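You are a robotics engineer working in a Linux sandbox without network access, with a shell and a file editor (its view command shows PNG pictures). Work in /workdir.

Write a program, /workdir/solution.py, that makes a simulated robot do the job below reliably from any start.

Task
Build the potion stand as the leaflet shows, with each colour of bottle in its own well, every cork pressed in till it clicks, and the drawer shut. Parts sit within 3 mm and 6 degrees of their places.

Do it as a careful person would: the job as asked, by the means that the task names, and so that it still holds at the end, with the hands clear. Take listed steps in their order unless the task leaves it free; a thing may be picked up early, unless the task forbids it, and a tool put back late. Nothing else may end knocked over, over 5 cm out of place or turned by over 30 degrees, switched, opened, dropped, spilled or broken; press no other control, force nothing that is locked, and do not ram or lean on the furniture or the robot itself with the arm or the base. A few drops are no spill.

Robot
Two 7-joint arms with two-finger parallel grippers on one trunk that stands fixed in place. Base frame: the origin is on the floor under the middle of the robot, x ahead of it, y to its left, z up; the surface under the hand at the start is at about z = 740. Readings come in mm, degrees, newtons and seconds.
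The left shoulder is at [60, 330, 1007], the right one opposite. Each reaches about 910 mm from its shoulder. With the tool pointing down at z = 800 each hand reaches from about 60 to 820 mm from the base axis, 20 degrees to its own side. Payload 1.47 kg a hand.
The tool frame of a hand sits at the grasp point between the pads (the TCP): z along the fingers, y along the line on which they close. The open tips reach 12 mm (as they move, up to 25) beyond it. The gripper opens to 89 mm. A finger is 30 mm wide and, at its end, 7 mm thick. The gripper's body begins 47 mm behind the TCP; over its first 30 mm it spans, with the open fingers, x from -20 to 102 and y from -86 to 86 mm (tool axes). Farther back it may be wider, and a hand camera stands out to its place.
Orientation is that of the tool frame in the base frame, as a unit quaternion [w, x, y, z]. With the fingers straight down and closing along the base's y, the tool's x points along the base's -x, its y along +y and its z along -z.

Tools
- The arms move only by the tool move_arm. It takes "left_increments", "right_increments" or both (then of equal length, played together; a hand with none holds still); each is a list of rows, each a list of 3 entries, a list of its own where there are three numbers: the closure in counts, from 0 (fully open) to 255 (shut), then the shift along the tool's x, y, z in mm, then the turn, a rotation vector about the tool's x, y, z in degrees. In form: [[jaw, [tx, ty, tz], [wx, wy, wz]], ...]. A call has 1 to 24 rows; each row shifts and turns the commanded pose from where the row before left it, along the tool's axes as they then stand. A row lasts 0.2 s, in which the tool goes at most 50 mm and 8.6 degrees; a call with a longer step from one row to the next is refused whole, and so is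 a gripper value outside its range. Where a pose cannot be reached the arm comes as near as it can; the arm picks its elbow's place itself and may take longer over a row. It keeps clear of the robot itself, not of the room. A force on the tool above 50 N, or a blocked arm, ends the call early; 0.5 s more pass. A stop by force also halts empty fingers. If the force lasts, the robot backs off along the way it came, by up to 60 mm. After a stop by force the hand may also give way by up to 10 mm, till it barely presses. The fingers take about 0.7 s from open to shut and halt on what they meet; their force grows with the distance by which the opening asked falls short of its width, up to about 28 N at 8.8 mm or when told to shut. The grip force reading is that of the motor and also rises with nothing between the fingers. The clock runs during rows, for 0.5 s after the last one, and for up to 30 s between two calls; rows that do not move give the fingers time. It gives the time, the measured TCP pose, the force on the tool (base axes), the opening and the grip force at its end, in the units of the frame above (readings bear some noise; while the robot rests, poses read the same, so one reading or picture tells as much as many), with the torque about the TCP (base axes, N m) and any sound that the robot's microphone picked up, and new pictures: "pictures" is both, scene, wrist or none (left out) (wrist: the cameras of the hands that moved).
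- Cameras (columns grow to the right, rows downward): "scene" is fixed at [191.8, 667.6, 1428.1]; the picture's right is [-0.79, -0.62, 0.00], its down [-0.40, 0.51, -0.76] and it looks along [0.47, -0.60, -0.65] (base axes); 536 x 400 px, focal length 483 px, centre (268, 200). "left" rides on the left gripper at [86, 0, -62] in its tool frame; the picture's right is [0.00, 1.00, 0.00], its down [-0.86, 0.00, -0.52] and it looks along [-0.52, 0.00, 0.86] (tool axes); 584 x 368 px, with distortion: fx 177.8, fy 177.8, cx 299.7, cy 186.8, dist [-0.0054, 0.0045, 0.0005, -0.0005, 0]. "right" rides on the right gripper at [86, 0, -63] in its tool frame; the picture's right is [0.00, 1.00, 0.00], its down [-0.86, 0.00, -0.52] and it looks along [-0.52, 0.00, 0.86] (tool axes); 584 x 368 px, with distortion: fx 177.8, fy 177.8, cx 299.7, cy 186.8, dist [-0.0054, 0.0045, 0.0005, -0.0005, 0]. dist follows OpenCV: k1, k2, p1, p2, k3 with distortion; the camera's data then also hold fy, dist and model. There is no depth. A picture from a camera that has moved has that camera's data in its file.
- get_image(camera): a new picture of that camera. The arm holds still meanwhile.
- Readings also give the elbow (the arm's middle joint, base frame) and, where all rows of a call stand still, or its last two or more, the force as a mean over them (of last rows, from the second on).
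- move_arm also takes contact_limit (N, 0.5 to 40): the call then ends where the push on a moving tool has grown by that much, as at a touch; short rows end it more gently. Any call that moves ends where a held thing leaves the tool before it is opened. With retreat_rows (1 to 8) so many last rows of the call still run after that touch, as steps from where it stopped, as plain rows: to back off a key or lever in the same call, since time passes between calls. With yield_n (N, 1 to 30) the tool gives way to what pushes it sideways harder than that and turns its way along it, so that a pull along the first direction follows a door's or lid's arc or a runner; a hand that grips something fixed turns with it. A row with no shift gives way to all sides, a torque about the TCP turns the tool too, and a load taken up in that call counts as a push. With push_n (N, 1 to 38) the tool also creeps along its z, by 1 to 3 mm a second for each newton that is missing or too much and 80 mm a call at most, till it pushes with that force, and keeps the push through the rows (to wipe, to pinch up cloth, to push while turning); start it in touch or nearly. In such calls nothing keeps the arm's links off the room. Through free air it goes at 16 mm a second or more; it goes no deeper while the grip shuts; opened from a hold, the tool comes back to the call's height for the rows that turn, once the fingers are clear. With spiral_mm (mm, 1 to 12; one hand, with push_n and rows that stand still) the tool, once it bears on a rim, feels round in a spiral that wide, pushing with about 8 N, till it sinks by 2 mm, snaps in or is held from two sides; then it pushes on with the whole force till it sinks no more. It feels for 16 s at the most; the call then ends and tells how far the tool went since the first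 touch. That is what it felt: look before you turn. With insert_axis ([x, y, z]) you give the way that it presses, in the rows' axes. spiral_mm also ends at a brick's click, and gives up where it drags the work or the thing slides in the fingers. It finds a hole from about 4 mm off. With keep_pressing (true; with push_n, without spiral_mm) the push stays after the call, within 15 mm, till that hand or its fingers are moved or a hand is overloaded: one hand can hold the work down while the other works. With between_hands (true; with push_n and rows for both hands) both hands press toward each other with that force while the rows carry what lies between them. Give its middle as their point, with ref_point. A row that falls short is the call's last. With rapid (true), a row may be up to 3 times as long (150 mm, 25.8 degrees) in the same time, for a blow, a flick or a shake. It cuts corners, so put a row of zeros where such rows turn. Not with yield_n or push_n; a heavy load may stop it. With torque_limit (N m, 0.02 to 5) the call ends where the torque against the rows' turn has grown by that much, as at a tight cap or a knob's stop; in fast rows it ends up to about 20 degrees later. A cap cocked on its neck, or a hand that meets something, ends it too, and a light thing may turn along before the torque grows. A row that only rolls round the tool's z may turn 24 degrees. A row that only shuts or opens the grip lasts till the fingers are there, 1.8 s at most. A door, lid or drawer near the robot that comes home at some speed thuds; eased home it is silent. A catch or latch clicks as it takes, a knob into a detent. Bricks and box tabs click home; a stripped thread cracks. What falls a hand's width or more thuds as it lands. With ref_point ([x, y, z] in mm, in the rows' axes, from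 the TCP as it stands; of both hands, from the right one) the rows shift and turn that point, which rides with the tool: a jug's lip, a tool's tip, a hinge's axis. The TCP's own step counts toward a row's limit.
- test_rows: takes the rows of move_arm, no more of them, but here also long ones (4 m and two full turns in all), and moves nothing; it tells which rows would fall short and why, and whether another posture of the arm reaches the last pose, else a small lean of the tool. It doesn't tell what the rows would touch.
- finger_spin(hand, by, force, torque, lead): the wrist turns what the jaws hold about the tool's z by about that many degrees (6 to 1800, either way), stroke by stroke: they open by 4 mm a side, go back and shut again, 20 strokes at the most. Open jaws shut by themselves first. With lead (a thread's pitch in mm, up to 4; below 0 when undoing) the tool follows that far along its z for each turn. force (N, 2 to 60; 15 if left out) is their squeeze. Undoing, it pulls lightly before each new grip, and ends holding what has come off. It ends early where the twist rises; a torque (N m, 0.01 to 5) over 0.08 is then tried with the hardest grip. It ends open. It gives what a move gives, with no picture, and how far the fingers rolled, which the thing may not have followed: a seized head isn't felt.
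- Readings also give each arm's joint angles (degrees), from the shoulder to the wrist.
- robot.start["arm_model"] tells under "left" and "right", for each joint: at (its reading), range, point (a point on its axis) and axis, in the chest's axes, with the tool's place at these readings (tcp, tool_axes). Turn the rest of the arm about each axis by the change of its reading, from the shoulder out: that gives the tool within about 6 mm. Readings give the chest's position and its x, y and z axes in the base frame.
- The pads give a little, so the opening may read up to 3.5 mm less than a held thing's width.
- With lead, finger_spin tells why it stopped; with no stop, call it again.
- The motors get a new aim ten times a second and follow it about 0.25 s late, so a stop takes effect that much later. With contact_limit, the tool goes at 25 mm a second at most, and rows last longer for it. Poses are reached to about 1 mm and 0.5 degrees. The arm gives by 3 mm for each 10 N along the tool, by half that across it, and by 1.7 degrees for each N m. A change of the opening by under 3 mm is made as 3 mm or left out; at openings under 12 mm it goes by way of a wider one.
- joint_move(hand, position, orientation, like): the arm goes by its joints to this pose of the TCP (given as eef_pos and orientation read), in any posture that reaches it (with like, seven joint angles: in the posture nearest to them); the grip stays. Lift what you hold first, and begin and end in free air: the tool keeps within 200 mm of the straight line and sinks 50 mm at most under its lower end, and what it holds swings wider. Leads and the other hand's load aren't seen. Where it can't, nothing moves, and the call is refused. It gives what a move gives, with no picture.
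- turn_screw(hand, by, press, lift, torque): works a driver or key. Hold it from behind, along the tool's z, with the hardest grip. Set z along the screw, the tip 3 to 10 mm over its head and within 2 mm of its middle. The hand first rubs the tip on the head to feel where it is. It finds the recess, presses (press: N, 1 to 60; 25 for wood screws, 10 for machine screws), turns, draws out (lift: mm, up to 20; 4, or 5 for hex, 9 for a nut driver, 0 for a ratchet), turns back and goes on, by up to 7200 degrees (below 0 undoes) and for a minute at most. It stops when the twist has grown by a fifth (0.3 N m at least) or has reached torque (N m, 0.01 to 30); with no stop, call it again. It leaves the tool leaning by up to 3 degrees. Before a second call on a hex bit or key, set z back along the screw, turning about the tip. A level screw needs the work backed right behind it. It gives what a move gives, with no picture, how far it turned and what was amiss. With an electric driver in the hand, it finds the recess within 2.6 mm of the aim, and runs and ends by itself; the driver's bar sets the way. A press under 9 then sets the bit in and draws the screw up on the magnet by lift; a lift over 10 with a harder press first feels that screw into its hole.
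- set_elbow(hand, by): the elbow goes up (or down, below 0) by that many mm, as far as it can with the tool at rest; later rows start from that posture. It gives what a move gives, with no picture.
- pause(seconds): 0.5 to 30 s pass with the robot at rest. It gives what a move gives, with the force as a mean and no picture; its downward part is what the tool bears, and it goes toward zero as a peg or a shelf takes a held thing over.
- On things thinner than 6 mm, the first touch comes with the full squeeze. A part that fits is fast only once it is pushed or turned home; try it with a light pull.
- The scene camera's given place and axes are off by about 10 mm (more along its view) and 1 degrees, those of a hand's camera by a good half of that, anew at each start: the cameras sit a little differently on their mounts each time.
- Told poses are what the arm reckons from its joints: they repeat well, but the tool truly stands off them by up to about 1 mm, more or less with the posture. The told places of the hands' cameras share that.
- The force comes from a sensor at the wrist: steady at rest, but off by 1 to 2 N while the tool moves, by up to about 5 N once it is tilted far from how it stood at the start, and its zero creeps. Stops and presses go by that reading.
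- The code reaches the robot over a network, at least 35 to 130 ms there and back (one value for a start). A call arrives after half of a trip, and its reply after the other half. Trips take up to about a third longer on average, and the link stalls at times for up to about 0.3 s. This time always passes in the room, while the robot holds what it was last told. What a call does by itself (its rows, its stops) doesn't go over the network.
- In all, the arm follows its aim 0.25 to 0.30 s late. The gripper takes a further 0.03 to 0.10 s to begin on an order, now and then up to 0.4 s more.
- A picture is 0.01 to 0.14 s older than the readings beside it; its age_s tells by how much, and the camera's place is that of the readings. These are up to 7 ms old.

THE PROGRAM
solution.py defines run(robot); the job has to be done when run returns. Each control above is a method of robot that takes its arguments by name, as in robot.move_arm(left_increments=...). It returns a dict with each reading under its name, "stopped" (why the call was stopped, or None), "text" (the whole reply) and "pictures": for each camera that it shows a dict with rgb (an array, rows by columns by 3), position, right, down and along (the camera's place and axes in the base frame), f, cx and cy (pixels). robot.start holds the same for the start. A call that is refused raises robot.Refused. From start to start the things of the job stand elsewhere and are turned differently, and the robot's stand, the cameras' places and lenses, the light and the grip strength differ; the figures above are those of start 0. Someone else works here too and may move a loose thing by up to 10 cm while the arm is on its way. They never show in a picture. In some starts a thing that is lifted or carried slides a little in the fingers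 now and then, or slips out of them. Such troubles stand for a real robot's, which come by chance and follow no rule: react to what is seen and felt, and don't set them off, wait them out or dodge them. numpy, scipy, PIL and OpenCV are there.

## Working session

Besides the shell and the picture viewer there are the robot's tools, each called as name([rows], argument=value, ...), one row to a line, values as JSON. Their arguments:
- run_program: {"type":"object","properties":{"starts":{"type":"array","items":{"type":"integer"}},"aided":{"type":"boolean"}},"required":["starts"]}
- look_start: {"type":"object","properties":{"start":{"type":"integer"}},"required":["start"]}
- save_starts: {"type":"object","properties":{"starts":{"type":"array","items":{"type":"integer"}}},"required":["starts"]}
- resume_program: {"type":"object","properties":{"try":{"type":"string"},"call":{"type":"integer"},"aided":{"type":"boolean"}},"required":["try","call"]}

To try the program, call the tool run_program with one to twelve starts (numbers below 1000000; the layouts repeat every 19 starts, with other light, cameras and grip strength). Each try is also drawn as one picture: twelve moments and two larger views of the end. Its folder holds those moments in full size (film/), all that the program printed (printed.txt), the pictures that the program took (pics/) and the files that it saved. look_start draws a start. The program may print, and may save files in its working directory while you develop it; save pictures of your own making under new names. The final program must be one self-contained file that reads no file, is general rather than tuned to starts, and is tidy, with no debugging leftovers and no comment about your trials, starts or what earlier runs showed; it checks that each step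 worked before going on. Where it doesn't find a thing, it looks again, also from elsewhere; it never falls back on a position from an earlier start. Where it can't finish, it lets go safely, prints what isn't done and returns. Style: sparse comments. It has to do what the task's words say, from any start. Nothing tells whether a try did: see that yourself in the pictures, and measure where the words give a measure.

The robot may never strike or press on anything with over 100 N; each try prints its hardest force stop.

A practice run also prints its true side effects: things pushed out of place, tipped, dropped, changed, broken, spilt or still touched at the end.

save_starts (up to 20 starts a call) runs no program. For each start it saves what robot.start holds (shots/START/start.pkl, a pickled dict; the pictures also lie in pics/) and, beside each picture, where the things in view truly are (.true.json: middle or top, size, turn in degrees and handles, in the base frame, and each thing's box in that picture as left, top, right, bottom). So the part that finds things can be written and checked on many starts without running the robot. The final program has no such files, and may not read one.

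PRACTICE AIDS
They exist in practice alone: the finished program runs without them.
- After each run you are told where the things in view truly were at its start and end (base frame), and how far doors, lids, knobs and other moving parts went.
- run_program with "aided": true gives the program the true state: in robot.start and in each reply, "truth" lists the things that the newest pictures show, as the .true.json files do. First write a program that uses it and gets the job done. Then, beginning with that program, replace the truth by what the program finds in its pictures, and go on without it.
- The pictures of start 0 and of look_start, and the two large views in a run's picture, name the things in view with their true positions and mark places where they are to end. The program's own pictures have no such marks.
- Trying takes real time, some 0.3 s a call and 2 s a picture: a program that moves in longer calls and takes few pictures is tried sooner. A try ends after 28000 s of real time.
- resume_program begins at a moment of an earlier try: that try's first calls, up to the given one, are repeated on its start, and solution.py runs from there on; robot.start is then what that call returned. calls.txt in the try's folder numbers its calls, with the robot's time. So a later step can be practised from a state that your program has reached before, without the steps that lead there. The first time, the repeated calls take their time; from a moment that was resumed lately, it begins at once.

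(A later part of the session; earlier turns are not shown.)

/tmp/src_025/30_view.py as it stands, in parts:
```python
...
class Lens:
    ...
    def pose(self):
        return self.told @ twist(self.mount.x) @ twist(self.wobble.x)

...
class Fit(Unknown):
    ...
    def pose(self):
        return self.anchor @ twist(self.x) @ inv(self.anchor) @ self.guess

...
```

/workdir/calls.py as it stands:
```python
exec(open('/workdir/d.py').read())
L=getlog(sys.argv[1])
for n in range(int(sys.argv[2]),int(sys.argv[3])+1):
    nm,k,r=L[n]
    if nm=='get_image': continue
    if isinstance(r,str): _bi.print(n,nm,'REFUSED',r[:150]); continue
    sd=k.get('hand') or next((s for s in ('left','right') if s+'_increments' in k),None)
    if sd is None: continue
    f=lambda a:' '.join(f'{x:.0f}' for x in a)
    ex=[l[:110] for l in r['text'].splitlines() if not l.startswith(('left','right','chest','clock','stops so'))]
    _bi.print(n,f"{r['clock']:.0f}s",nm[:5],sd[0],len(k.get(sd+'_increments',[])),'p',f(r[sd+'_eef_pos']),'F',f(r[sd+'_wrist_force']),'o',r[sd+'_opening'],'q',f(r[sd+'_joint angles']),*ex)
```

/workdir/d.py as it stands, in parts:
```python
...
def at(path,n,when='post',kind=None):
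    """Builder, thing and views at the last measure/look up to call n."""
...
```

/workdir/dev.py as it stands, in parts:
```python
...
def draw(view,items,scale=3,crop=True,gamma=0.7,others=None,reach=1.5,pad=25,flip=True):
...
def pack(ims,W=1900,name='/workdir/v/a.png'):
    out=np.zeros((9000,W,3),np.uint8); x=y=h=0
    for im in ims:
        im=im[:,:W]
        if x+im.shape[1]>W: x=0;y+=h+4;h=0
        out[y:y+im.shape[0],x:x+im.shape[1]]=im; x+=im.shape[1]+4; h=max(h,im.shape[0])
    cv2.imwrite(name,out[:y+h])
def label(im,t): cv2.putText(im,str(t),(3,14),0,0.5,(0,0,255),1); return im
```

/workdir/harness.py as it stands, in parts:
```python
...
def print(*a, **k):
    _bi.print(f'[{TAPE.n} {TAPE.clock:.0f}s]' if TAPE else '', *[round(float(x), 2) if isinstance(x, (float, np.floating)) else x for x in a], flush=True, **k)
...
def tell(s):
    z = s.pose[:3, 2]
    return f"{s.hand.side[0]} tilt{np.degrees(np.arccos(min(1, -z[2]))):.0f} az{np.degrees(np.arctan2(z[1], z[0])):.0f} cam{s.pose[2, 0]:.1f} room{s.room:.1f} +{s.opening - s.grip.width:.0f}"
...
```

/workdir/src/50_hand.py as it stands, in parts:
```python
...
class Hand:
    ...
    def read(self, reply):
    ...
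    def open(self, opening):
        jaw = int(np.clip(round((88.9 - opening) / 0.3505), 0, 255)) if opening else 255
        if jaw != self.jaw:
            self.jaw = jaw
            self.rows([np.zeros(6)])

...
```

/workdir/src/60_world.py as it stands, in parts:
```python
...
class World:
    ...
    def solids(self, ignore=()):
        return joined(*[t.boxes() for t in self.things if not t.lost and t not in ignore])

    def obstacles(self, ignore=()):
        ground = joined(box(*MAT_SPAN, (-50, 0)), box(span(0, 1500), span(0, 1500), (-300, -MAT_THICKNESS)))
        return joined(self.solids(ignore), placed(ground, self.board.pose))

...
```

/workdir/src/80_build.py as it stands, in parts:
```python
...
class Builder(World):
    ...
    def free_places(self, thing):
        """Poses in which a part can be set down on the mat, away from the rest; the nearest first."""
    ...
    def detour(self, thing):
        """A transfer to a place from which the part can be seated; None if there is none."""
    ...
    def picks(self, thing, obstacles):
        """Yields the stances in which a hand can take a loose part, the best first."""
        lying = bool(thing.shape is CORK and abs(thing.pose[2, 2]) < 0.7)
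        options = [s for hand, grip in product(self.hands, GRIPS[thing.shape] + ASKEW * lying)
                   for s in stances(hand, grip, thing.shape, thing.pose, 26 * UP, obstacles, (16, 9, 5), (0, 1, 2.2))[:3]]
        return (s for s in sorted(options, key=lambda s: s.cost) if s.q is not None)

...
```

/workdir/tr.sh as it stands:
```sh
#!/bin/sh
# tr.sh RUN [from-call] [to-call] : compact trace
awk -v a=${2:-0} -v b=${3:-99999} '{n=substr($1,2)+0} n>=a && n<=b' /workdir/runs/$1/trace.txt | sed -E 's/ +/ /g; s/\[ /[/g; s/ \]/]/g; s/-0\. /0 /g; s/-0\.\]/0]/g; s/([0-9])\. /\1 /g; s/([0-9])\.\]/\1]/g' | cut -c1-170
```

run_program(starts=[28,32,33,35,36,37,22,24])

```text
start 28: the program ran to its end; ended at 1447 s after 993 calls; force stops 0; side effects: none; picture: runs/026_start28/film.png
truly, at the start (base frame, mm): potion stand base middle [495.0, -17.0, 757.0], turned -90.0 degrees; stepped side middle [524.0, 118.0, 830.0], turned 0.0 degrees; stepped side middle [525.0, -152.0, 830.0], turned 0.0 degrees; three-well shelf middle [351.0, -278.0, 760.0], turned -90.0 degrees; two-well shelf middle [426.0, -278.0, 760.0], turned -90.0 degrees; potions sign middle [576.0, -272.0, 766.0], turned -90.0 degrees; herb drawer middle [501.0, -272.0, 762.0], turned -90.0 degrees; potion bottle middle [648.0, 222.0, 769.0], turned 20.0 degrees; potion bottle middle [472.0, 308.0, 769.0], turned 60.0 degrees; potion bottle middle [568.0, 294.0, 769.0], turned -143.0 degrees; potion bottle middle [486.0, 224.0, 769.0], turned 166.0 degrees; potion bottle middle [306.0, 315.0, 769.0], turned -166.0 degrees; cork middle [540.0, 364.0, 747.0], turned 60.0 degrees; cork middle [448.0, 130.0, 753.0], turned 14.0 degrees; cork middle [563.0, 147.0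, 753.0], turned -158.0 degrees; cork middle [337.0, 186.0, 753.0], turned 159.0 degrees
truly, at the end (base frame, mm): potion stand base middle [497.0, -17.0, 757.0], turned -90.0 degrees; stepped side middle [496.0, 46.0, 836.0], turned 1.0 degrees; stepped side middle [497.0, -78.0, 836.0], turned 1.0 degrees; three-well shelf middle [469.0, -17.0, 799.0], turned 90.0 degrees; two-well shelf middle [511.0, -16.0, 839.0], turned 91.0 degrees; potions sign middle [540.0, -16.0, 917.0], turned -89.0 degrees; herb drawer middle [463.0, -17.0, 776.0], turned -89.0 degrees; potion bottle middle [469.0, 19.0, 821.0], turned 39.0 degrees; potion bottle middle [469.0, -17.0, 821.0], turned -60.0 degrees; potion bottle middle [470.0, -53.0, 821.0], turned -18.0 degrees; potion bottle middle [512.0, 4.0, 861.0], turned -76.0 degrees; potion bottle middle [512.0, -36.0, 861.0], turned 104.0 degrees; cork middle [470.0, -53.0, 847.0], turned 1.0 degrees; cork middle [512.0, -36.0, 887.0], turned 160.0 degrees; cork middle [469.0, 19.0, 847.0], turned 173.0 degrees; cork middle [512.0, 4.0, 887.0], turned -167.0 degrees
[723 1058s] the fingers missed the cork of the green bottle
[993 1448s] not done: []
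[993 1448s] real time 1662.06 cpu 241.34

start 32: the program ran to its end; ended at 1380 s after 917 calls; force stops 0; side effects: none; picture: runs/026_start32/film.png
truly, at the start (base frame, mm): potion stand base middle [490.0, -7.0, 757.0], turned -90.0 degrees; stepped side middle [520.0, 128.0, 830.0], turned 0.0 degrees; stepped side middle [520.0, -142.0, 830.0], turned 0.0 degrees; three-well shelf middle [345.0, -267.0, 760.0], turned -90.0 degrees; two-well shelf middle [420.0, -267.0, 760.0], turned -90.0 degrees; potions sign middle [570.0, -262.0, 766.0], turned -90.0 degrees; herb drawer middle [495.0, -262.0, 762.0], turned -90.0 degrees; potion bottle middle [466.0, 213.0, 769.0], turned -132.0 degrees; potion bottle middle [265.0, 113.0, 752.0], turned 91.0 degrees; potion bottle middle [491.0, 337.0, 769.0], turned -17.0 degrees; potion bottle middle [627.0, 258.0, 769.0], turned -75.0 degrees; potion bottle middle [410.0, 205.0, 769.0], turned 46.0 degrees; cork middle [580.0, 212.0, 753.0], turned 14.0 degrees; cork middle [628.0, 370.0, 748.0], turned 151.0 degrees; cork middle [260.0, 149.0, 747.0], turned -18.0 degrees; cork middle [366.0, 339.0, 753.0], turned 19.0 degrees
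truly, at the end (base frame, mm): potion stand base middle [491.0, -6.0, 757.0], turned -90.0 degrees; stepped side middle [492.0, 56.0, 836.0], turned 0.0 degrees; stepped side middle [492.0, -68.0, 836.0], turned 0.0 degrees; three-well shelf middle [464.0, -6.0, 799.0], turned -90.0 degrees; two-well shelf middle [506.0, -6.0, 839.0], turned 90.0 degrees; potions sign middle [534.0, -6.0, 917.0], turned -90.0 degrees; herb drawer middle [457.0, -6.0, 776.0], turned -90.0 degrees; potion bottle middle [464.0, 30.0, 821.0], turned 129.0 degrees; potion bottle middle [464.0, -6.0, 821.0], turned -73.0 degrees; potion bottle middle [464.0, -42.0, 821.0], turned -71.0 degrees; potion bottle middle [506.0, 14.0, 861.0], turned -34.0 degrees; potion bottle middle [506.0, -26.0, 861.0], turned -114.0 degrees; cork middle [506.0, 14.0, 887.0], turned 153.0 degrees; cork middle [464.0, -6.0, 847.0], turned -144.0 degrees; cork middle [506.0, -26.0, 887.0], turned 2.0 degrees; cork middle [464.0, 30.0, 847.0], turned -176.0 degrees
[917 1380s] not done: []
[917 1380s] real time 1600.97 cpu 205.39

start 33: the program ran to its end; ended at 1900 s after 1295 calls; force stops 0; side effects: shelf kit cork3 is still touched; picture: runs/026_start33/film.png
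truly, at the start (base frame, mm): potion stand base middle [601.0, 87.0, 757.0], turned -88.0 degrees; stepped side middle [627.0, 223.0, 830.0], turned 2.0 degrees; stepped side middle [635.0, -47.0, 830.0], turned 2.0 degrees; three-well shelf middle [464.0, -177.0, 760.0], turned -88.0 degrees; two-well shelf middle [539.0, -175.0, 760.0], turned -88.0 degrees; potions sign middle [689.0, -165.0, 766.0], turned -88.0 degrees; herb drawer middle [774.0, -177.0, 762.0], turned -14.0 degrees; potion bottle middle [527.0, 211.0, 769.0], turned -136.0 degrees; potion bottle middle [367.0, 356.0, 751.0], turned -85.0 degrees; potion bottle middle [665.0, 389.0, 769.0], turned -106.0 degrees; potion bottle middle [604.0, 340.0, 769.0], turned 59.0 degrees; potion bottle middle [691.0, 283.0, 769.0], turned 78.0 degrees; cork middle [464.0, 414.0, 753.0], turned -12.0 degrees; cork middle [672.0, 345.0, 753.0], turned -151.0 degrees; cork middle [556.0, 421.0, 753.0], turned 10.0 degrees; cork middle [640.0, 247.0, 753.0], turned 8.0 degrees
truly, at the end (base frame, mm): potion stand base middle [609.0, 87.0, 757.0], turned -91.0 degrees; stepped side middle [610.0, 149.0, 836.0], turned -1.0 degrees; stepped side middle [608.0, 25.0, 836.0], turned -1.0 degrees; three-well shelf middle [582.0, 87.0, 799.0], turned 89.0 degrees; two-well shelf middle [623.0, 87.0, 839.0], turned -91.0 degrees; potions sign middle [652.0, 86.0, 917.0], turned -91.0 degrees; herb drawer middle [575.0, 88.0, 776.0], turned -91.0 degrees; potion bottle middle [583.0, 123.0, 821.0], turned -67.0 degrees; potion bottle middle [582.0, 87.0, 821.0], turned 66.0 degrees; potion bottle middle [581.0, 51.0, 821.0], turned -28.0 degrees; potion bottle middle [624.0, 107.0, 861.0], turned 103.0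 degrees; potion bottle middle [624.0, 67.0, 861.0], turned 138.0 degrees; cork middle [624.0, 107.0, 887.0], turned -148.0 degrees; cork middle [583.0, 123.0, 847.0], turned -101.0 degrees; cork middle [582.0, 87.0, 847.0], turned -150.0 degrees; cork middle [230.0, 551.0, 1067.0], turned 0.0 degrees
[757 1084s] the fingers missed the cork of the red bottle
[835 1188s] the cork of the blue bottle slipped out of the left hand
[1017 1437s] the cork of the blue bottle isn't to be found
[1154 1650s] the cork of the blue bottle isn't to be found
[1291 1864s] the cork of the blue bottle isn't to be found
[1295 1900s] not done: ['cork of the blue bottle']
[1295 1900s] real time 2421.56 cpu 488.27

start 35: the program ran to its end; ended at 1343 s after 929 calls; force stops 0; side effects: none; picture: runs/026_start35/film.png
truly, at the start (base frame, mm): potion stand base middle [537.0, -118.0, 757.0], turned -91.0 degrees; stepped side middle [569.0, 16.0, 830.0], turned -1.0 degrees; stepped side middle [565.0, -254.0, 830.0], turned -1.0 degrees; three-well shelf middle [388.0, -376.0, 760.0], turned -91.0 degrees; two-well shelf middle [463.0, -377.0, 760.0], turned -91.0 degrees; potions sign middle [613.0, -374.0, 766.0], turned -91.0 degrees; herb drawer middle [546.0, -419.0, 762.0], turned 104.0 degrees; potion bottle middle [455.0, 49.0, 769.0], turned -14.0 degrees; potion bottle middle [309.0, 95.0, 751.0], turned 90.0 degrees; potion bottle middle [490.0, 229.0, 769.0], turned -69.0 degrees; potion bottle middle [398.0, 280.0, 751.0], turned 4.0 degrees; potion bottle middle [603.0, 150.0, 769.0], turned 175.0 degrees; cork middle [498.0, 134.0, 753.0], turned 109.0 degrees; cork middle [348.0, 118.0, 753.0], turned 59.0 degrees; cork middle [426.0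, 211.0, 753.0], turned 35.0 degrees; cork middle [439.0, 11.0, 753.0], turned 88.0 degrees
truly, at the end (base frame, mm): potion stand base middle [541.0, -118.0, 757.0], turned -91.0 degrees; stepped side middle [542.0, -55.0, 836.0], turned -1.0 degrees; stepped side middle [540.0, -179.0, 836.0], turned -1.0 degrees; three-well shelf middle [513.0, -117.0, 799.0], turned -91.0 degrees; two-well shelf middle [555.0, -118.0, 839.0], turned -91.0 degrees; potions sign middle [584.0, -118.0, 917.0], turned -91.0 degrees; herb drawer middle [507.0, -117.0, 776.0], turned -91.0 degrees; potion bottle middle [514.0, -80.0, 821.0], turned -39.0 degrees; potion bottle middle [514.0, -116.0, 821.0], turned -108.0 degrees; potion bottle middle [513.0, -152.0, 821.0], turned -92.0 degrees; potion bottle middle [556.0, -97.0, 861.0], turned -160.0 degrees; potion bottle middle [556.0, -138.0, 861.0], turned 167.0 degrees; cork middle [514.0, -116.0, 847.0], turned 166.0 degrees; cork middle [556.0, -97.0, 887.0], turned 166.0 degrees; cork middle [556.0, -138.0, 887.0], turned 23.0 degrees; cork middle [513.0, -152.0, 847.0], turned 167.0 degrees
[248 362s] the sign slipped out of the right hand
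[313 464s] the drawer isn't where it was
[929 1343s] not done: []
[929 1343s] real time 1614.84 cpu 214.52

start 36: the program ran to its end; ended at 1291 s after 840 calls; force stops 0; side effects: none; picture: runs/026_start36/film.png
truly, at the start (base frame, mm): potion stand base middle [588.0, 52.0, 757.0], turned -90.0 degrees; stepped side middle [619.0, 187.0, 830.0], turned 0.0 degrees; stepped side middle [617.0, -83.0, 830.0], turned 0.0 degrees; three-well shelf middle [441.0, -207.0, 760.0], turned -90.0 degrees; two-well shelf middle [516.0, -207.0, 760.0], turned -90.0 degrees; potions sign middle [666.0, -203.0, 766.0], turned -90.0 degrees; herb drawer middle [591.0, -203.0, 762.0], turned -90.0 degrees; potion bottle middle [533.0, 206.0, 769.0], turned 103.0 degrees; potion bottle middle [555.0, 384.0, 769.0], turned 32.0 degrees; potion bottle middle [708.0, 300.0, 769.0], turned 32.0 degrees; potion bottle middle [360.0, 396.0, 751.0], turned 99.0 degrees; potion bottle middle [350.0, 263.0, 751.0], turned 90.0 degrees; cork middle [498.0, 163.0, 753.0], turned 100.0 degrees; cork middle [668.0, 280.0, 753.0], turned 78.0 degrees; cork middle [654.0, 340.0, 753.0], turned -135.0 degrees; cork middle [404.0, 168.0, 753.0], turned -148.0 degrees
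truly, at the end (base frame, mm): potion stand base middle [591.0, 52.0, 757.0], turned -90.0 degrees; stepped side middle [591.0, 114.0, 836.0], turned 0.0 degrees; stepped side middle [590.0, -10.0, 836.0], turned 0.0 degrees; three-well shelf middle [563.0, 52.0, 799.0], turned -90.0 degrees; two-well shelf middle [605.0, 52.0, 839.0], turned 90.0 degrees; potions sign middle [633.0, 52.0, 917.0], turned -90.0 degrees; herb drawer middle [557.0, 51.0, 776.0], turned -90.0 degrees; potion bottle middle [564.0, 87.0, 821.0], turned 152.0 degrees; potion bottle middle [564.0, 52.0, 821.0], turned -51.0 degrees; potion bottle middle [563.0, 15.0, 821.0], turned 111.0 degrees; potion bottle middle [606.0, 72.0, 861.0], turned -157.0 degrees; potion bottle middle [605.0, 31.0, 861.0], turned -158.0 degrees; cork middle [563.0, 15.0, 847.0], turned 177.0 degrees; cork middle [564.0, 52.0, 847.0], turned -146.0 degrees; cork middle [564.0, 87.0, 847.0], turned 88.0 degrees; cork middle [606.0, 72.0, 887.0], turned -150.0 degrees
[840 1290s] not done: []
[840 1290s] real time 1602.91 cpu 210.98

start 37: the program ran to its end; ended at 1316 s after 886 calls; force stops 0; side effects: none; picture: runs/026_start37/film.png
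truly, at the start (base frame, mm): potion stand base middle [509.0, -87.0, 757.0], turned -88.0 degrees; stepped side middle [534.0, 49.0, 830.0], turned 2.0 degrees; stepped side middle [545.0, -221.0, 830.0], turned 2.0 degrees; three-well shelf middle [375.0, -352.0, 760.0], turned -88.0 degrees; two-well shelf middle [449.0, -349.0, 760.0], turned -88.0 degrees; potions sign middle [599.0, -339.0, 766.0], turned -88.0 degrees; herb drawer middle [529.0, -402.0, 762.0], turned -87.0 degrees; potion bottle middle [519.0, 233.0, 769.0], turned 72.0 degrees; potion bottle middle [338.0, 115.0, 769.0], turned 161.0 degrees; potion bottle middle [324.0, 244.0, 769.0], turned -64.0 degrees; potion bottle middle [410.0, 66.0, 769.0], turned -168.0 degrees; potion bottle middle [458.0, 187.0, 769.0], turned -126.0 degrees; cork middle [382.0, 162.0, 753.0], turned 84.0 degrees; cork middle [547.0, 110.0, 753.0], turned 110.0 degrees; cork middle [315.0, 174.0, 753.0], turned 1.0 degrees; cork middle [509.0, 194.0, 753.0], turned 46.0 degrees
truly, at the end (base frame, mm): potion stand base middle [511.0, -86.0, 757.0], turned -88.0 degrees; stepped side middle [509.0, -24.0, 836.0], turned 2.0 degrees; stepped side middle [514.0, -148.0, 836.0], turned 2.0 degrees; three-well shelf middle [484.0, -87.0, 799.0], turned -88.0 degrees; two-well shelf middle [525.0, -85.0, 839.0], turned -88.0 degrees; potions sign middle [554.0, -84.0, 917.0], turned -88.0 degrees; herb drawer middle [477.0, -87.0, 776.0], turned -88.0 degrees; potion bottle middle [483.0, -50.0, 821.0], turned -18.0 degrees; potion bottle middle [484.0, -86.0, 821.0], turned 145.0 degrees; potion bottle middle [486.0, -123.0, 821.0], turned -159.0 degrees; potion bottle middle [524.0, -65.0, 861.0], turned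 94.0 degrees; potion bottle middle [526.0, -105.0, 861.0], turned -162.0 degrees; cork middle [526.0, -105.0, 887.0], turned 167.0 degrees; cork middle [486.0, -123.0, 847.0], turned 167.0 degrees; cork middle [483.0, -50.0, 847.0], turned 128.0 degrees; cork middle [524.0, -65.0, 887.0], turned 131.0 degrees
[801 1180s] the cork of the blue bottle has shifted too far in the fingers
[886 1316s] not done: []
[886 1316s] real time 1565.44 cpu 195.16

start 22: the program ran to its end; ended at 1251 s after 890 calls; force stops 0; side effects: none; picture: runs/026_start22/film.png
truly, at the start (base frame, mm): potion stand base middle [508.0, 25.0, 757.0], turned -94.0 degrees; stepped side middle [548.0, 157.0, 830.0], turned -4.0 degrees; stepped side middle [527.0, -112.0, 830.0], turned -4.0 degrees; three-well shelf middle [343.0, -223.0, 760.0], turned -94.0 degrees; two-well shelf middle [418.0, -229.0, 760.0], turned -94.0 degrees; potions sign middle [567.0, -235.0, 766.0], turned -94.0 degrees; herb drawer middle [493.0, -229.0, 762.0], turned -94.0 degrees; potion bottle middle [469.0, 424.0, 751.0], turned -7.0 degrees; potion bottle middle [454.0, 281.0, 769.0], turned 134.0 degrees; potion bottle middle [597.0, 217.0, 769.0], turned -163.0 degrees; potion bottle middle [388.0, 378.0, 769.0], turned 135.0 degrees; potion bottle middle [477.0, 216.0, 769.0], turned -43.0 degrees; cork middle [424.0, 191.0, 753.0], turned -2.0 degrees; cork middle [338.0, 297.0, 753.0], turned 16.0 degrees; cork middle [378.0, 317.0, 753.0], turned 90.0 degrees; cork middle [595.0, 355.0, 753.0], turned -42.0 degrees
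truly, at the end (base frame, mm): potion stand base middle [509.0, 25.0, 757.0], turned -95.0 degrees; stepped side middle [514.0, 87.0, 836.0], turned -5.0 degrees; stepped side middle [504.0, -37.0, 836.0], turned -5.0 degrees; three-well shelf middle [482.0, 27.0, 799.0], turned -95.0 degrees; two-well shelf middle [524.0, 24.0, 839.0], turned 85.0 degrees; potions sign middle [551.0, 22.0, 917.0], turned -94.0 degrees; herb drawer middle [475.0, 27.0, 776.0], turned -95.0 degrees; potion bottle middle [485.0, 63.0, 821.0], turned -157.0 degrees; potion bottle middle [482.0, 27.0, 821.0], turned -73.0 degrees; potion bottle middle [479.0, -9.0, 821.0], turned -41.0 degrees; potion bottle middle [526.0, 44.0, 861.0], turned -61.0 degrees; potion bottle middle [522.0, 3.0, 861.0], turned -143.0 degrees; cork middle [485.0, 63.0, 847.0], turned 160.0 degrees; cork middle [479.0, -9.0, 847.0], turned -178.0 degrees; cork middle [522.0, 3.0, 887.0], turned -180.0 degrees; cork middle [482.0, 27.0, 847.0], turned -67.0 degrees
[890 1251s] not done: []
[890 1251s] real time 1515.19 cpu 203.12

start 24: the program ran to its end; ended at 1534 s after 1028 calls; force stops 0; side effects: none; picture: runs/026_start24/film.png
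truly, at the start (base frame, mm): potion stand base middle [529.0, 72.0, 757.0], turned -91.0 degrees; stepped side middle [561.0, 207.0, 830.0], turned -1.0 degrees; stepped side middle [556.0, -63.0, 830.0], turned -1.0 degrees; three-well shelf middle [378.0, -185.0, 760.0], turned -91.0 degrees; two-well shelf middle [453.0, -186.0, 760.0], turned -91.0 degrees; potions sign middle [603.0, -184.0, 766.0], turned -91.0 degrees; herb drawer middle [520.0, -143.0, 762.0], turned -95.0 degrees; potion bottle middle [453.0, 195.0, 769.0], turned -25.0 degrees; potion bottle middle [414.0, 283.0, 769.0], turned -132.0 degrees; potion bottle middle [542.0, 335.0, 769.0], turned 174.0 degrees; potion bottle middle [567.0, 390.0, 769.0], turned -99.0 degrees; potion bottle middle [376.0, 428.0, 769.0], turned -162.0 degrees; cork middle [338.0, 257.0, 753.0], turned 35.0 degrees; cork middle [497.0, 249.0, 753.0], turned -14.0 degrees; cork middle [638.0, 391.0, 754.0], turned -85.0 degrees; cork middle [578.0, 442.0, 750.0], turned 69.0 degrees
truly, at the end (base frame, mm): potion stand base middle [531.0, 71.0, 757.0], turned -91.0 degrees; stepped side middle [532.0, 133.0, 836.0], turned -1.0 degrees; stepped side middle [530.0, 9.0, 836.0], turned -1.0 degrees; three-well shelf middle [503.0, 71.0, 799.0], turned -91.0 degrees; two-well shelf middle [545.0, 71.0, 839.0], turned 89.0 degrees; potions sign middle [574.0, 71.0, 917.0], turned -91.0 degrees; herb drawer middle [497.0, 71.0, 776.0], turned -91.0 degrees; potion bottle middle [505.0, 107.0, 821.0], turned -107.0 degrees; potion bottle middle [504.0, 71.0, 821.0], turned 65.0 degrees; potion bottle middle [503.0, 35.0, 821.0], turned -73.0 degrees; potion bottle middle [546.0, 91.0, 861.0], turned -177.0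 degrees; potion bottle middle [546.0, 51.0, 861.0], turned 79.0 degrees; cork middle [505.0, 107.0, 847.0], turned -165.0 degrees; cork middle [546.0, 51.0, 887.0], turned -142.0 degrees; cork middle [504.0, 71.0, 847.0], turned -127.0 degrees; cork middle [503.0, 35.0, 847.0], turned -158.0 degrees
[819 1219s] the cork of the blue bottle isn't where it was
[839 1252s] the cork of the blue bottle isn't where it was
[858 1283s] the cork of the blue bottle isn't where it was
[878 1316s] the cork of the blue bottle isn't where it was
[889 1330s] the cork of the blue bottle isn't where it was
[908 1359s] the cork of the blue bottle isn't where it was
[921 1377s] the cork of the blue bottle isn't where it was
[1028 1534s] not done: []
[1028 1534s] real time 1783.49 cpu 250.37
```

```bash
cd /workdir && ./tr.sh 026_start33 735 860 | grep -v "press" | cut -c1-150; python calls.py 026_start33 812 838; echo; ./tr.sh 026_start24 800 1000 | grep -v "press" | cut -c1-150 | head -50
```

```text
[744 1066s] pick cork of the red bottle l tilt0 az-165 cam-0.0 room1.9 +16
[752 1078s] confirm 0.59 32 [-1.6 -0.3 0.1 0 0.1 1.6]
[755 1082s] closed 0.0 14.6 [-0.2 -0.3 0.3 -0.1 -0.1 -0.2] [0.4 -1 -0.2]
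[757 1084s] TROUBLE the fingers missed the cork of the red bottle
[767 1095s] found cork of the blue bottle [712.1 420.6 753.7] [1 0.1 -0.1] 0.67
[767 1095s] pick cork of the red bottle l tilt0 az-174 cam-0.0 room2.3 +16
[773 1103s] confirm 0.67 33 [-0.5 0.8 0 0 -0.1 -1.7]
[776 1107s] closed 14.7 14.6 [0.1 -0.2 0.8 0 -0.1 0] [0.6 -1 -0.4]
[777 1108s] insert l tilt90 az-81 cam1.0 room1.1 +9
[782 1118s] watch 2.22 None
[784 1118s] part [60 60 57 49 43 30 34]
[784 1118s] measure 0.66 1459 0.63 47 [0.8 -1.2 -0.5 0 0 0.2] [-0.9 0.6 0.7 0 1.3 -0.2]
[788 1124s] part [54 58 58 41 53 52 55]
[788 1124s] measure 0.66 1571 0.6 48 [0.3 -0.6 -0.4 0 0 0.1] [0.4 0 -0.2 0 -4.4 0]
[791 1126s] part [63 64 64 36 58 42 58]
[791 1126s] measure 0.68 1507 0.64 48 [0.5 -0.4 -0.4 0 0 0] [0.7 -0.1 -0.5 0 3.7 0.5]
[794 1128s] part [63 59 59 43 49 53 0]
[794 1128s] measure 0.67 1557 0.64 48 [0.3 -0.5 -0.4 0 0 0.1] [0.1 0 0.1 0 0.4 0.1]
[797 1133s] peck [-0.1 -0.3 -1 -0.2 -0.1 0.1] [0.2 0.3 0.7] False
[799 1133s] part [54 54 63 53 0 0 0]
[799 1133s] measure 0.66 1599 0.62 30 [0.2 -0.5 -0.2 0 0 0.1] [-1.5 0 0.8 0 3.9 -0.1]
[799 1133s] short [-2.5]
[801 1137s] shove l tilt0 az19 cam-0.0 room8.0 +2
[807 1146s] touch [0.3 0.5 3.1] [0.6 -1.2 0.1] []
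[816 1155s] pick cork of the blue bottle l tilt0 az106 cam0.0 room2.4 +16
[826 1175s] confirm 0.76 32 [0.3 -0.4 0 0 0 1.4]
[829 1178s] closed 20.7 22.1 [-0.3 -0.1 0.4 0.1 0 0] [0.5 -0.8 -0.1]
[830 1180s] set down l tilt0 az50 cam0.0 room1.9 +9 [510.3 242.4 753.3]
[835 1188s] TROUBLE the cork of the blue bottle slipped out of the left hand
812 1150s move_ l 1 p 584 121 880 F -3 -1 19 o 0.0 q 22 22 0 102 0 54 -160
813 1152s move_ l 8 p 583 124 882 F 1 -1 -1 o 0.0 q 22 22 0 102 -0 56 -160
814 1153s move_ l 1 p 583 124 892 F 0 -1 -0 o 0.0 q 21 22 0 101 -0 57 -160
815 1154s move_ l 2 p 582 124 927 F 1 -1 -1 o 0.0 q 21 19 0 99 -0 62 -159
816 1155s move_ l 1 p 583 124 927 F 1 -1 -1 o 29.9 q 21 19 0 98 -0 62 -159
817 1161s move_ l 1 p 583 124 927 F 1 -1 -1 o 38.0 q 21 19 0 98 -0 62 -159
818 1163s move_ l 2 p 582 124 977 F 0 -1 -1 o 38.0 q 21 17 1 93 -0 70 -159
819 1165s joint l 0 p 585 146 959 F 0 -1 -0 o 38.0 q 18 17 1 97 -0 66 -114
820 1166s joint l 0 p 585 169 943 F 0 -1 -0 o 38.0 q 18 16 -0 100 0 64 -68
821 1168s joint l 0 p 583 191 926 F 1 -1 -0 o 38.0 q 16 16 -1 104 0 60 -23
822 1170s joint l 0 p 580 213 910 F 1 -1 -0 o 38.0 q 14 15 -2 108 1 57 22
823 1171s joint l 0 p 574 235 894 F 1 -1 -1 o 38.0 q 12 14 -1 112 1 54 68
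824 1173s joint l 0 p 567 257 878 F 0 -1 -0 o 38.0 q 11 14 -3 115 1 51 113
825 1175s move_ l 4 p 637 257 819 F 1 -1 0 o 38.0 q 8 31 -1 100 1 49 113
827 1175s move_ l 1 p 637 256 806 F 0 -1 0 o 38.0 q 8 32 -1 100 1 48 114
828 1177s move_ l 2 p 636 256 773 F 1 -1 -0 o 38.0 q 8 36 -1 100 1 44 114
829 1178s move_ l 1 p 637 256 773 F 0 -1 -0 o 20.7 q 8 36 -1 101 1 44 114
830 1180s move_ l 5 p 636 256 799 F 1 -1 -0 o 20.7 q 8 33 -1 100 1 47 114
831 1181s move_ l 2 p 637 256 849 F 1 -1 -0 o 20.7 q 9 28 -2 98 1 53 114
832 1183s joint l 0 p 579 253 854 F 1 -1 -0 o 20.7 q 9 18 -0 113 1 49 87
833 1184s joint l 0 p 515 252 852 F 0 -1 -0 o 20.7 q 7 8 3 128 -0 44 60
834 1185s move_ l 2 p 516 252 802 F 1 -1 -0 o 20.7 q 7 14 3 130 -1 36 60
835 1188s move_ l 14 p 515 252 772 F 0 -1 -0 o 14.7 q 7 18 2 130 -2 32 61 stopped in row 14 (left hand): the force on the tool changed by as much as was asked; the commanded pose now l
836 1190s move_ l 2 p 515 252 825 F 0 -1 -0 o 14.7 q 7 11 3 129 -1 40 60
837 1191s joint l 0 p 520 258 832 F 0 -1 -1 o 14.7 q 23 14 -14 123 4 48 97
838 1193s joint l 0 p 527 255 856 F 1 -1 -1 o 14.7 q 38 16 -31 117 9 57 133

[810 1202s] pick cork of the blue bottle l tilt2 az72 cam0.0 room1.0 +9
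[819 1219s] confirm 0.45 48 [-0.5 -0.4 0 0 0.1 0.2]
[819 1219s] confirm 0.47 48 [-1.3 -0.6 0 -0.1 0 -0.2]
[819 1219s] TROUBLE the cork of the blue bottle isn't where it was
[833 1238s] found cork of the blue bottle [578 441.9 751.3] [0 0.1 -1] 0.54
[833 1238s] pick cork of the blue bottle l tilt4 az109 cam0.1 room1.0 +9
[839 1252s] confirm 0.43 49 [-0.5 -0.1 0 -0.1 0 0.1]
[839 1252s] confirm 0.42 47 [-0.5 -0.2 0 -0.1 0 3.5]
[839 1252s] TROUBLE the cork of the blue bottle isn't where it was
[852 1270s] found cork of the blue bottle [578.3 442.3 751.6] [-0.1 0 -1] 0.55
[852 1270s] pick cork of the blue bottle l tilt4 az145 cam0.0 room1.1 +9
[858 1283s] confirm 0.39 48 [-1.2 -0.6 0 -0.1 0 0.2]
[858 1283s] confirm 0.38 48 [-1.6 -0.4 0 -0.1 0 3.3]
[858 1283s] TROUBLE the cork of the blue bottle isn't where it was
[871 1302s] found cork of the blue bottle [578.5 441.8 752.3] [0 0.1 -1] 0.52
[871 1302s] pick cork of the blue bottle l tilt4 az75 cam0.1 room0.9 +16
[878 1316s] confirm 0.4 49 [-1.3 -0.3 0 0 0.1 0.2]
[878 1316s] confirm 0.42 49 [-2.3 0.5 0 -0.1 0 -0.4]
[878 1316s] TROUBLE the cork of the blue bottle isn't where it was
[885 1324s] found cork of the blue bottle [577.7 441.6 751.7] [0 0 -1] 0.55
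[885 1324s] drag cork of the blue bottle l tilt0 az0 cam0.0 room8.0 +2 [577.7 441.6 759.9] [45 0 0] 30.0
[889 1330s] confirm 0.49 45 [0.1 0.5 0 0 0 -0.1]
[889 1330s] confirm 0.49 45 [0.1 0.5 0 0 0 -1.7]
[889 1330s] TROUBLE the cork of the blue bottle isn't where it was
[900 1346s] found cork of the blue bottle [580.5 441.3 745.7] [0.1 -0.1 1] 0.58
[900 1346s] pick cork of the blue bottle l tilt15 az-66 cam-0.3 room1.5 +16
[908 1359s] confirm 0.29 35 [0.3 -0.4 0 0 0 -0.1]
[908 1359s] confirm 0.48 36 [-5.4 4.1 0 0 0 0.6]
[908 1359s] TROUBLE the cork of the blue bottle isn't where it was
[915 1366s] found cork of the blue bottle [577.8 441.6 751.6] [0 0 -1] 0.62
[915 1366s] pick cork of the blue bottle l tilt1 az123 cam0.0 room0.9 +5
[921 1377s] confirm 0.49 49 [-0.8 0.1 0 0 0.1 0]
[921 1377s] confirm 0.47 49 [-1.3 0.1 0 0 0 -0.2]
[921 1377s] TROUBLE the cork of the blue bottle isn't where it was
[929 1386s] found cork of the blue bottle [578.1 441.7 751.1] [0 0 -1] 0.53
[929 1386s] pick cork of the blue bottle l tilt1 az102 cam0.0 room1.0 +5
[934 1396s] confirm 0.51 48 [-1.5 -0.4 0.1 0 0 0]
[937 1400s] closed 14.9 14.6 [-0.5 0.1 -0.4 -0.2 0.3 -0.1] [1.3 -0.5 1.3]
[938 1402s] set down l tilt55 az-135 cam0.8 room1.7 +9 [445.1 213.7 759.4]
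[958 1435s] found cork of the blue bottle [450.4 217.9 752.6] [-0.7 -0.7 0] 0.59
[958 1435s] pick cork of the blue bottle r tilt45 az42 cam0.7 room1.3 +16
[964 1447s] roam right False False
[964 1447s] roam right True 3
[971 1457s] confirm 0.72 35 [0.6 1.4 0 -0.1 0.1 3.1]
[974 1461s] closed 14.9 14.6 [-0.5 0.4 0.2 0 -0.1 0] [1.9 2.9 0.5]
[975 1463s] insert r tilt45 az-1 cam-0.7 room4.5 +9
[981 1472s] watch 2.8 [10.1 22.2 0 93.2 24.4 90.4 -49.5]
[986 1478s] part [52 62 62 62 36 35 41]
[986 1478s] measure 0.67 2164 0.67 59 [0.2 -0.4 0.7 0 0.1 0.1] [2 0.6 -3 0 1.6 -0.4]
[990 1482s] part [71 0 0 0 0 0 0]
```

```bash
cd /workdir && ls runs/026_start24 runs/026_start24/film; cat > t58.py <<'EOF'
exec(open('/workdir/d.py').read())
b,_,V=at('026_start24',889)
c=b.corks[-1]; _bi.print(c.pose,b.board.pose[2,3])
o=b.obstacles([c]); P=list(b.picks(c,o)); _bi.print([tell(s) for s in P])
F=b.free_places(c); _bi.print([len(p) for p in F])
d=b.detour(c); _bi.print(d and (tell(d.pick),tell(d.put)))
ims=[]
for n in (819,858,889,934):
    b,_,V=at('026_start24',n); c=b.corks[-1]
    ims.append(label(draw(V[0],[(c.shape,c.pose)],scale=6,others=b.solids([c]),pad=18),n))
pack(ims,1500)
EOF
rm -f v/a.png; OMP_NUM_THREADS=1 python t58.py
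```

```text
runs/026_start24:
calls.txt
film
film.png
log.pkl
pics
printed.txt
solution.py
states.pkl
trace.txt

runs/026_start24/film:
00_0s.png
01_55s.png
02_91s.png
03_174s.png
04_243s.png
05_372s.png
06_512s.png
07_742s.png
08_869s.png
09_1072s.png
10_1257s.png
11_1534s.png
[[  1.    -0.    -0.   577.67]
 [ -0.    -1.     0.03 441.57]
 [ -0.    -0.03  -1.   751.65]
 [  0.     0.     0.     1.  ]] 745.6296915139885
[]
[8, 8, 8, 8, 8, 8]
None
```

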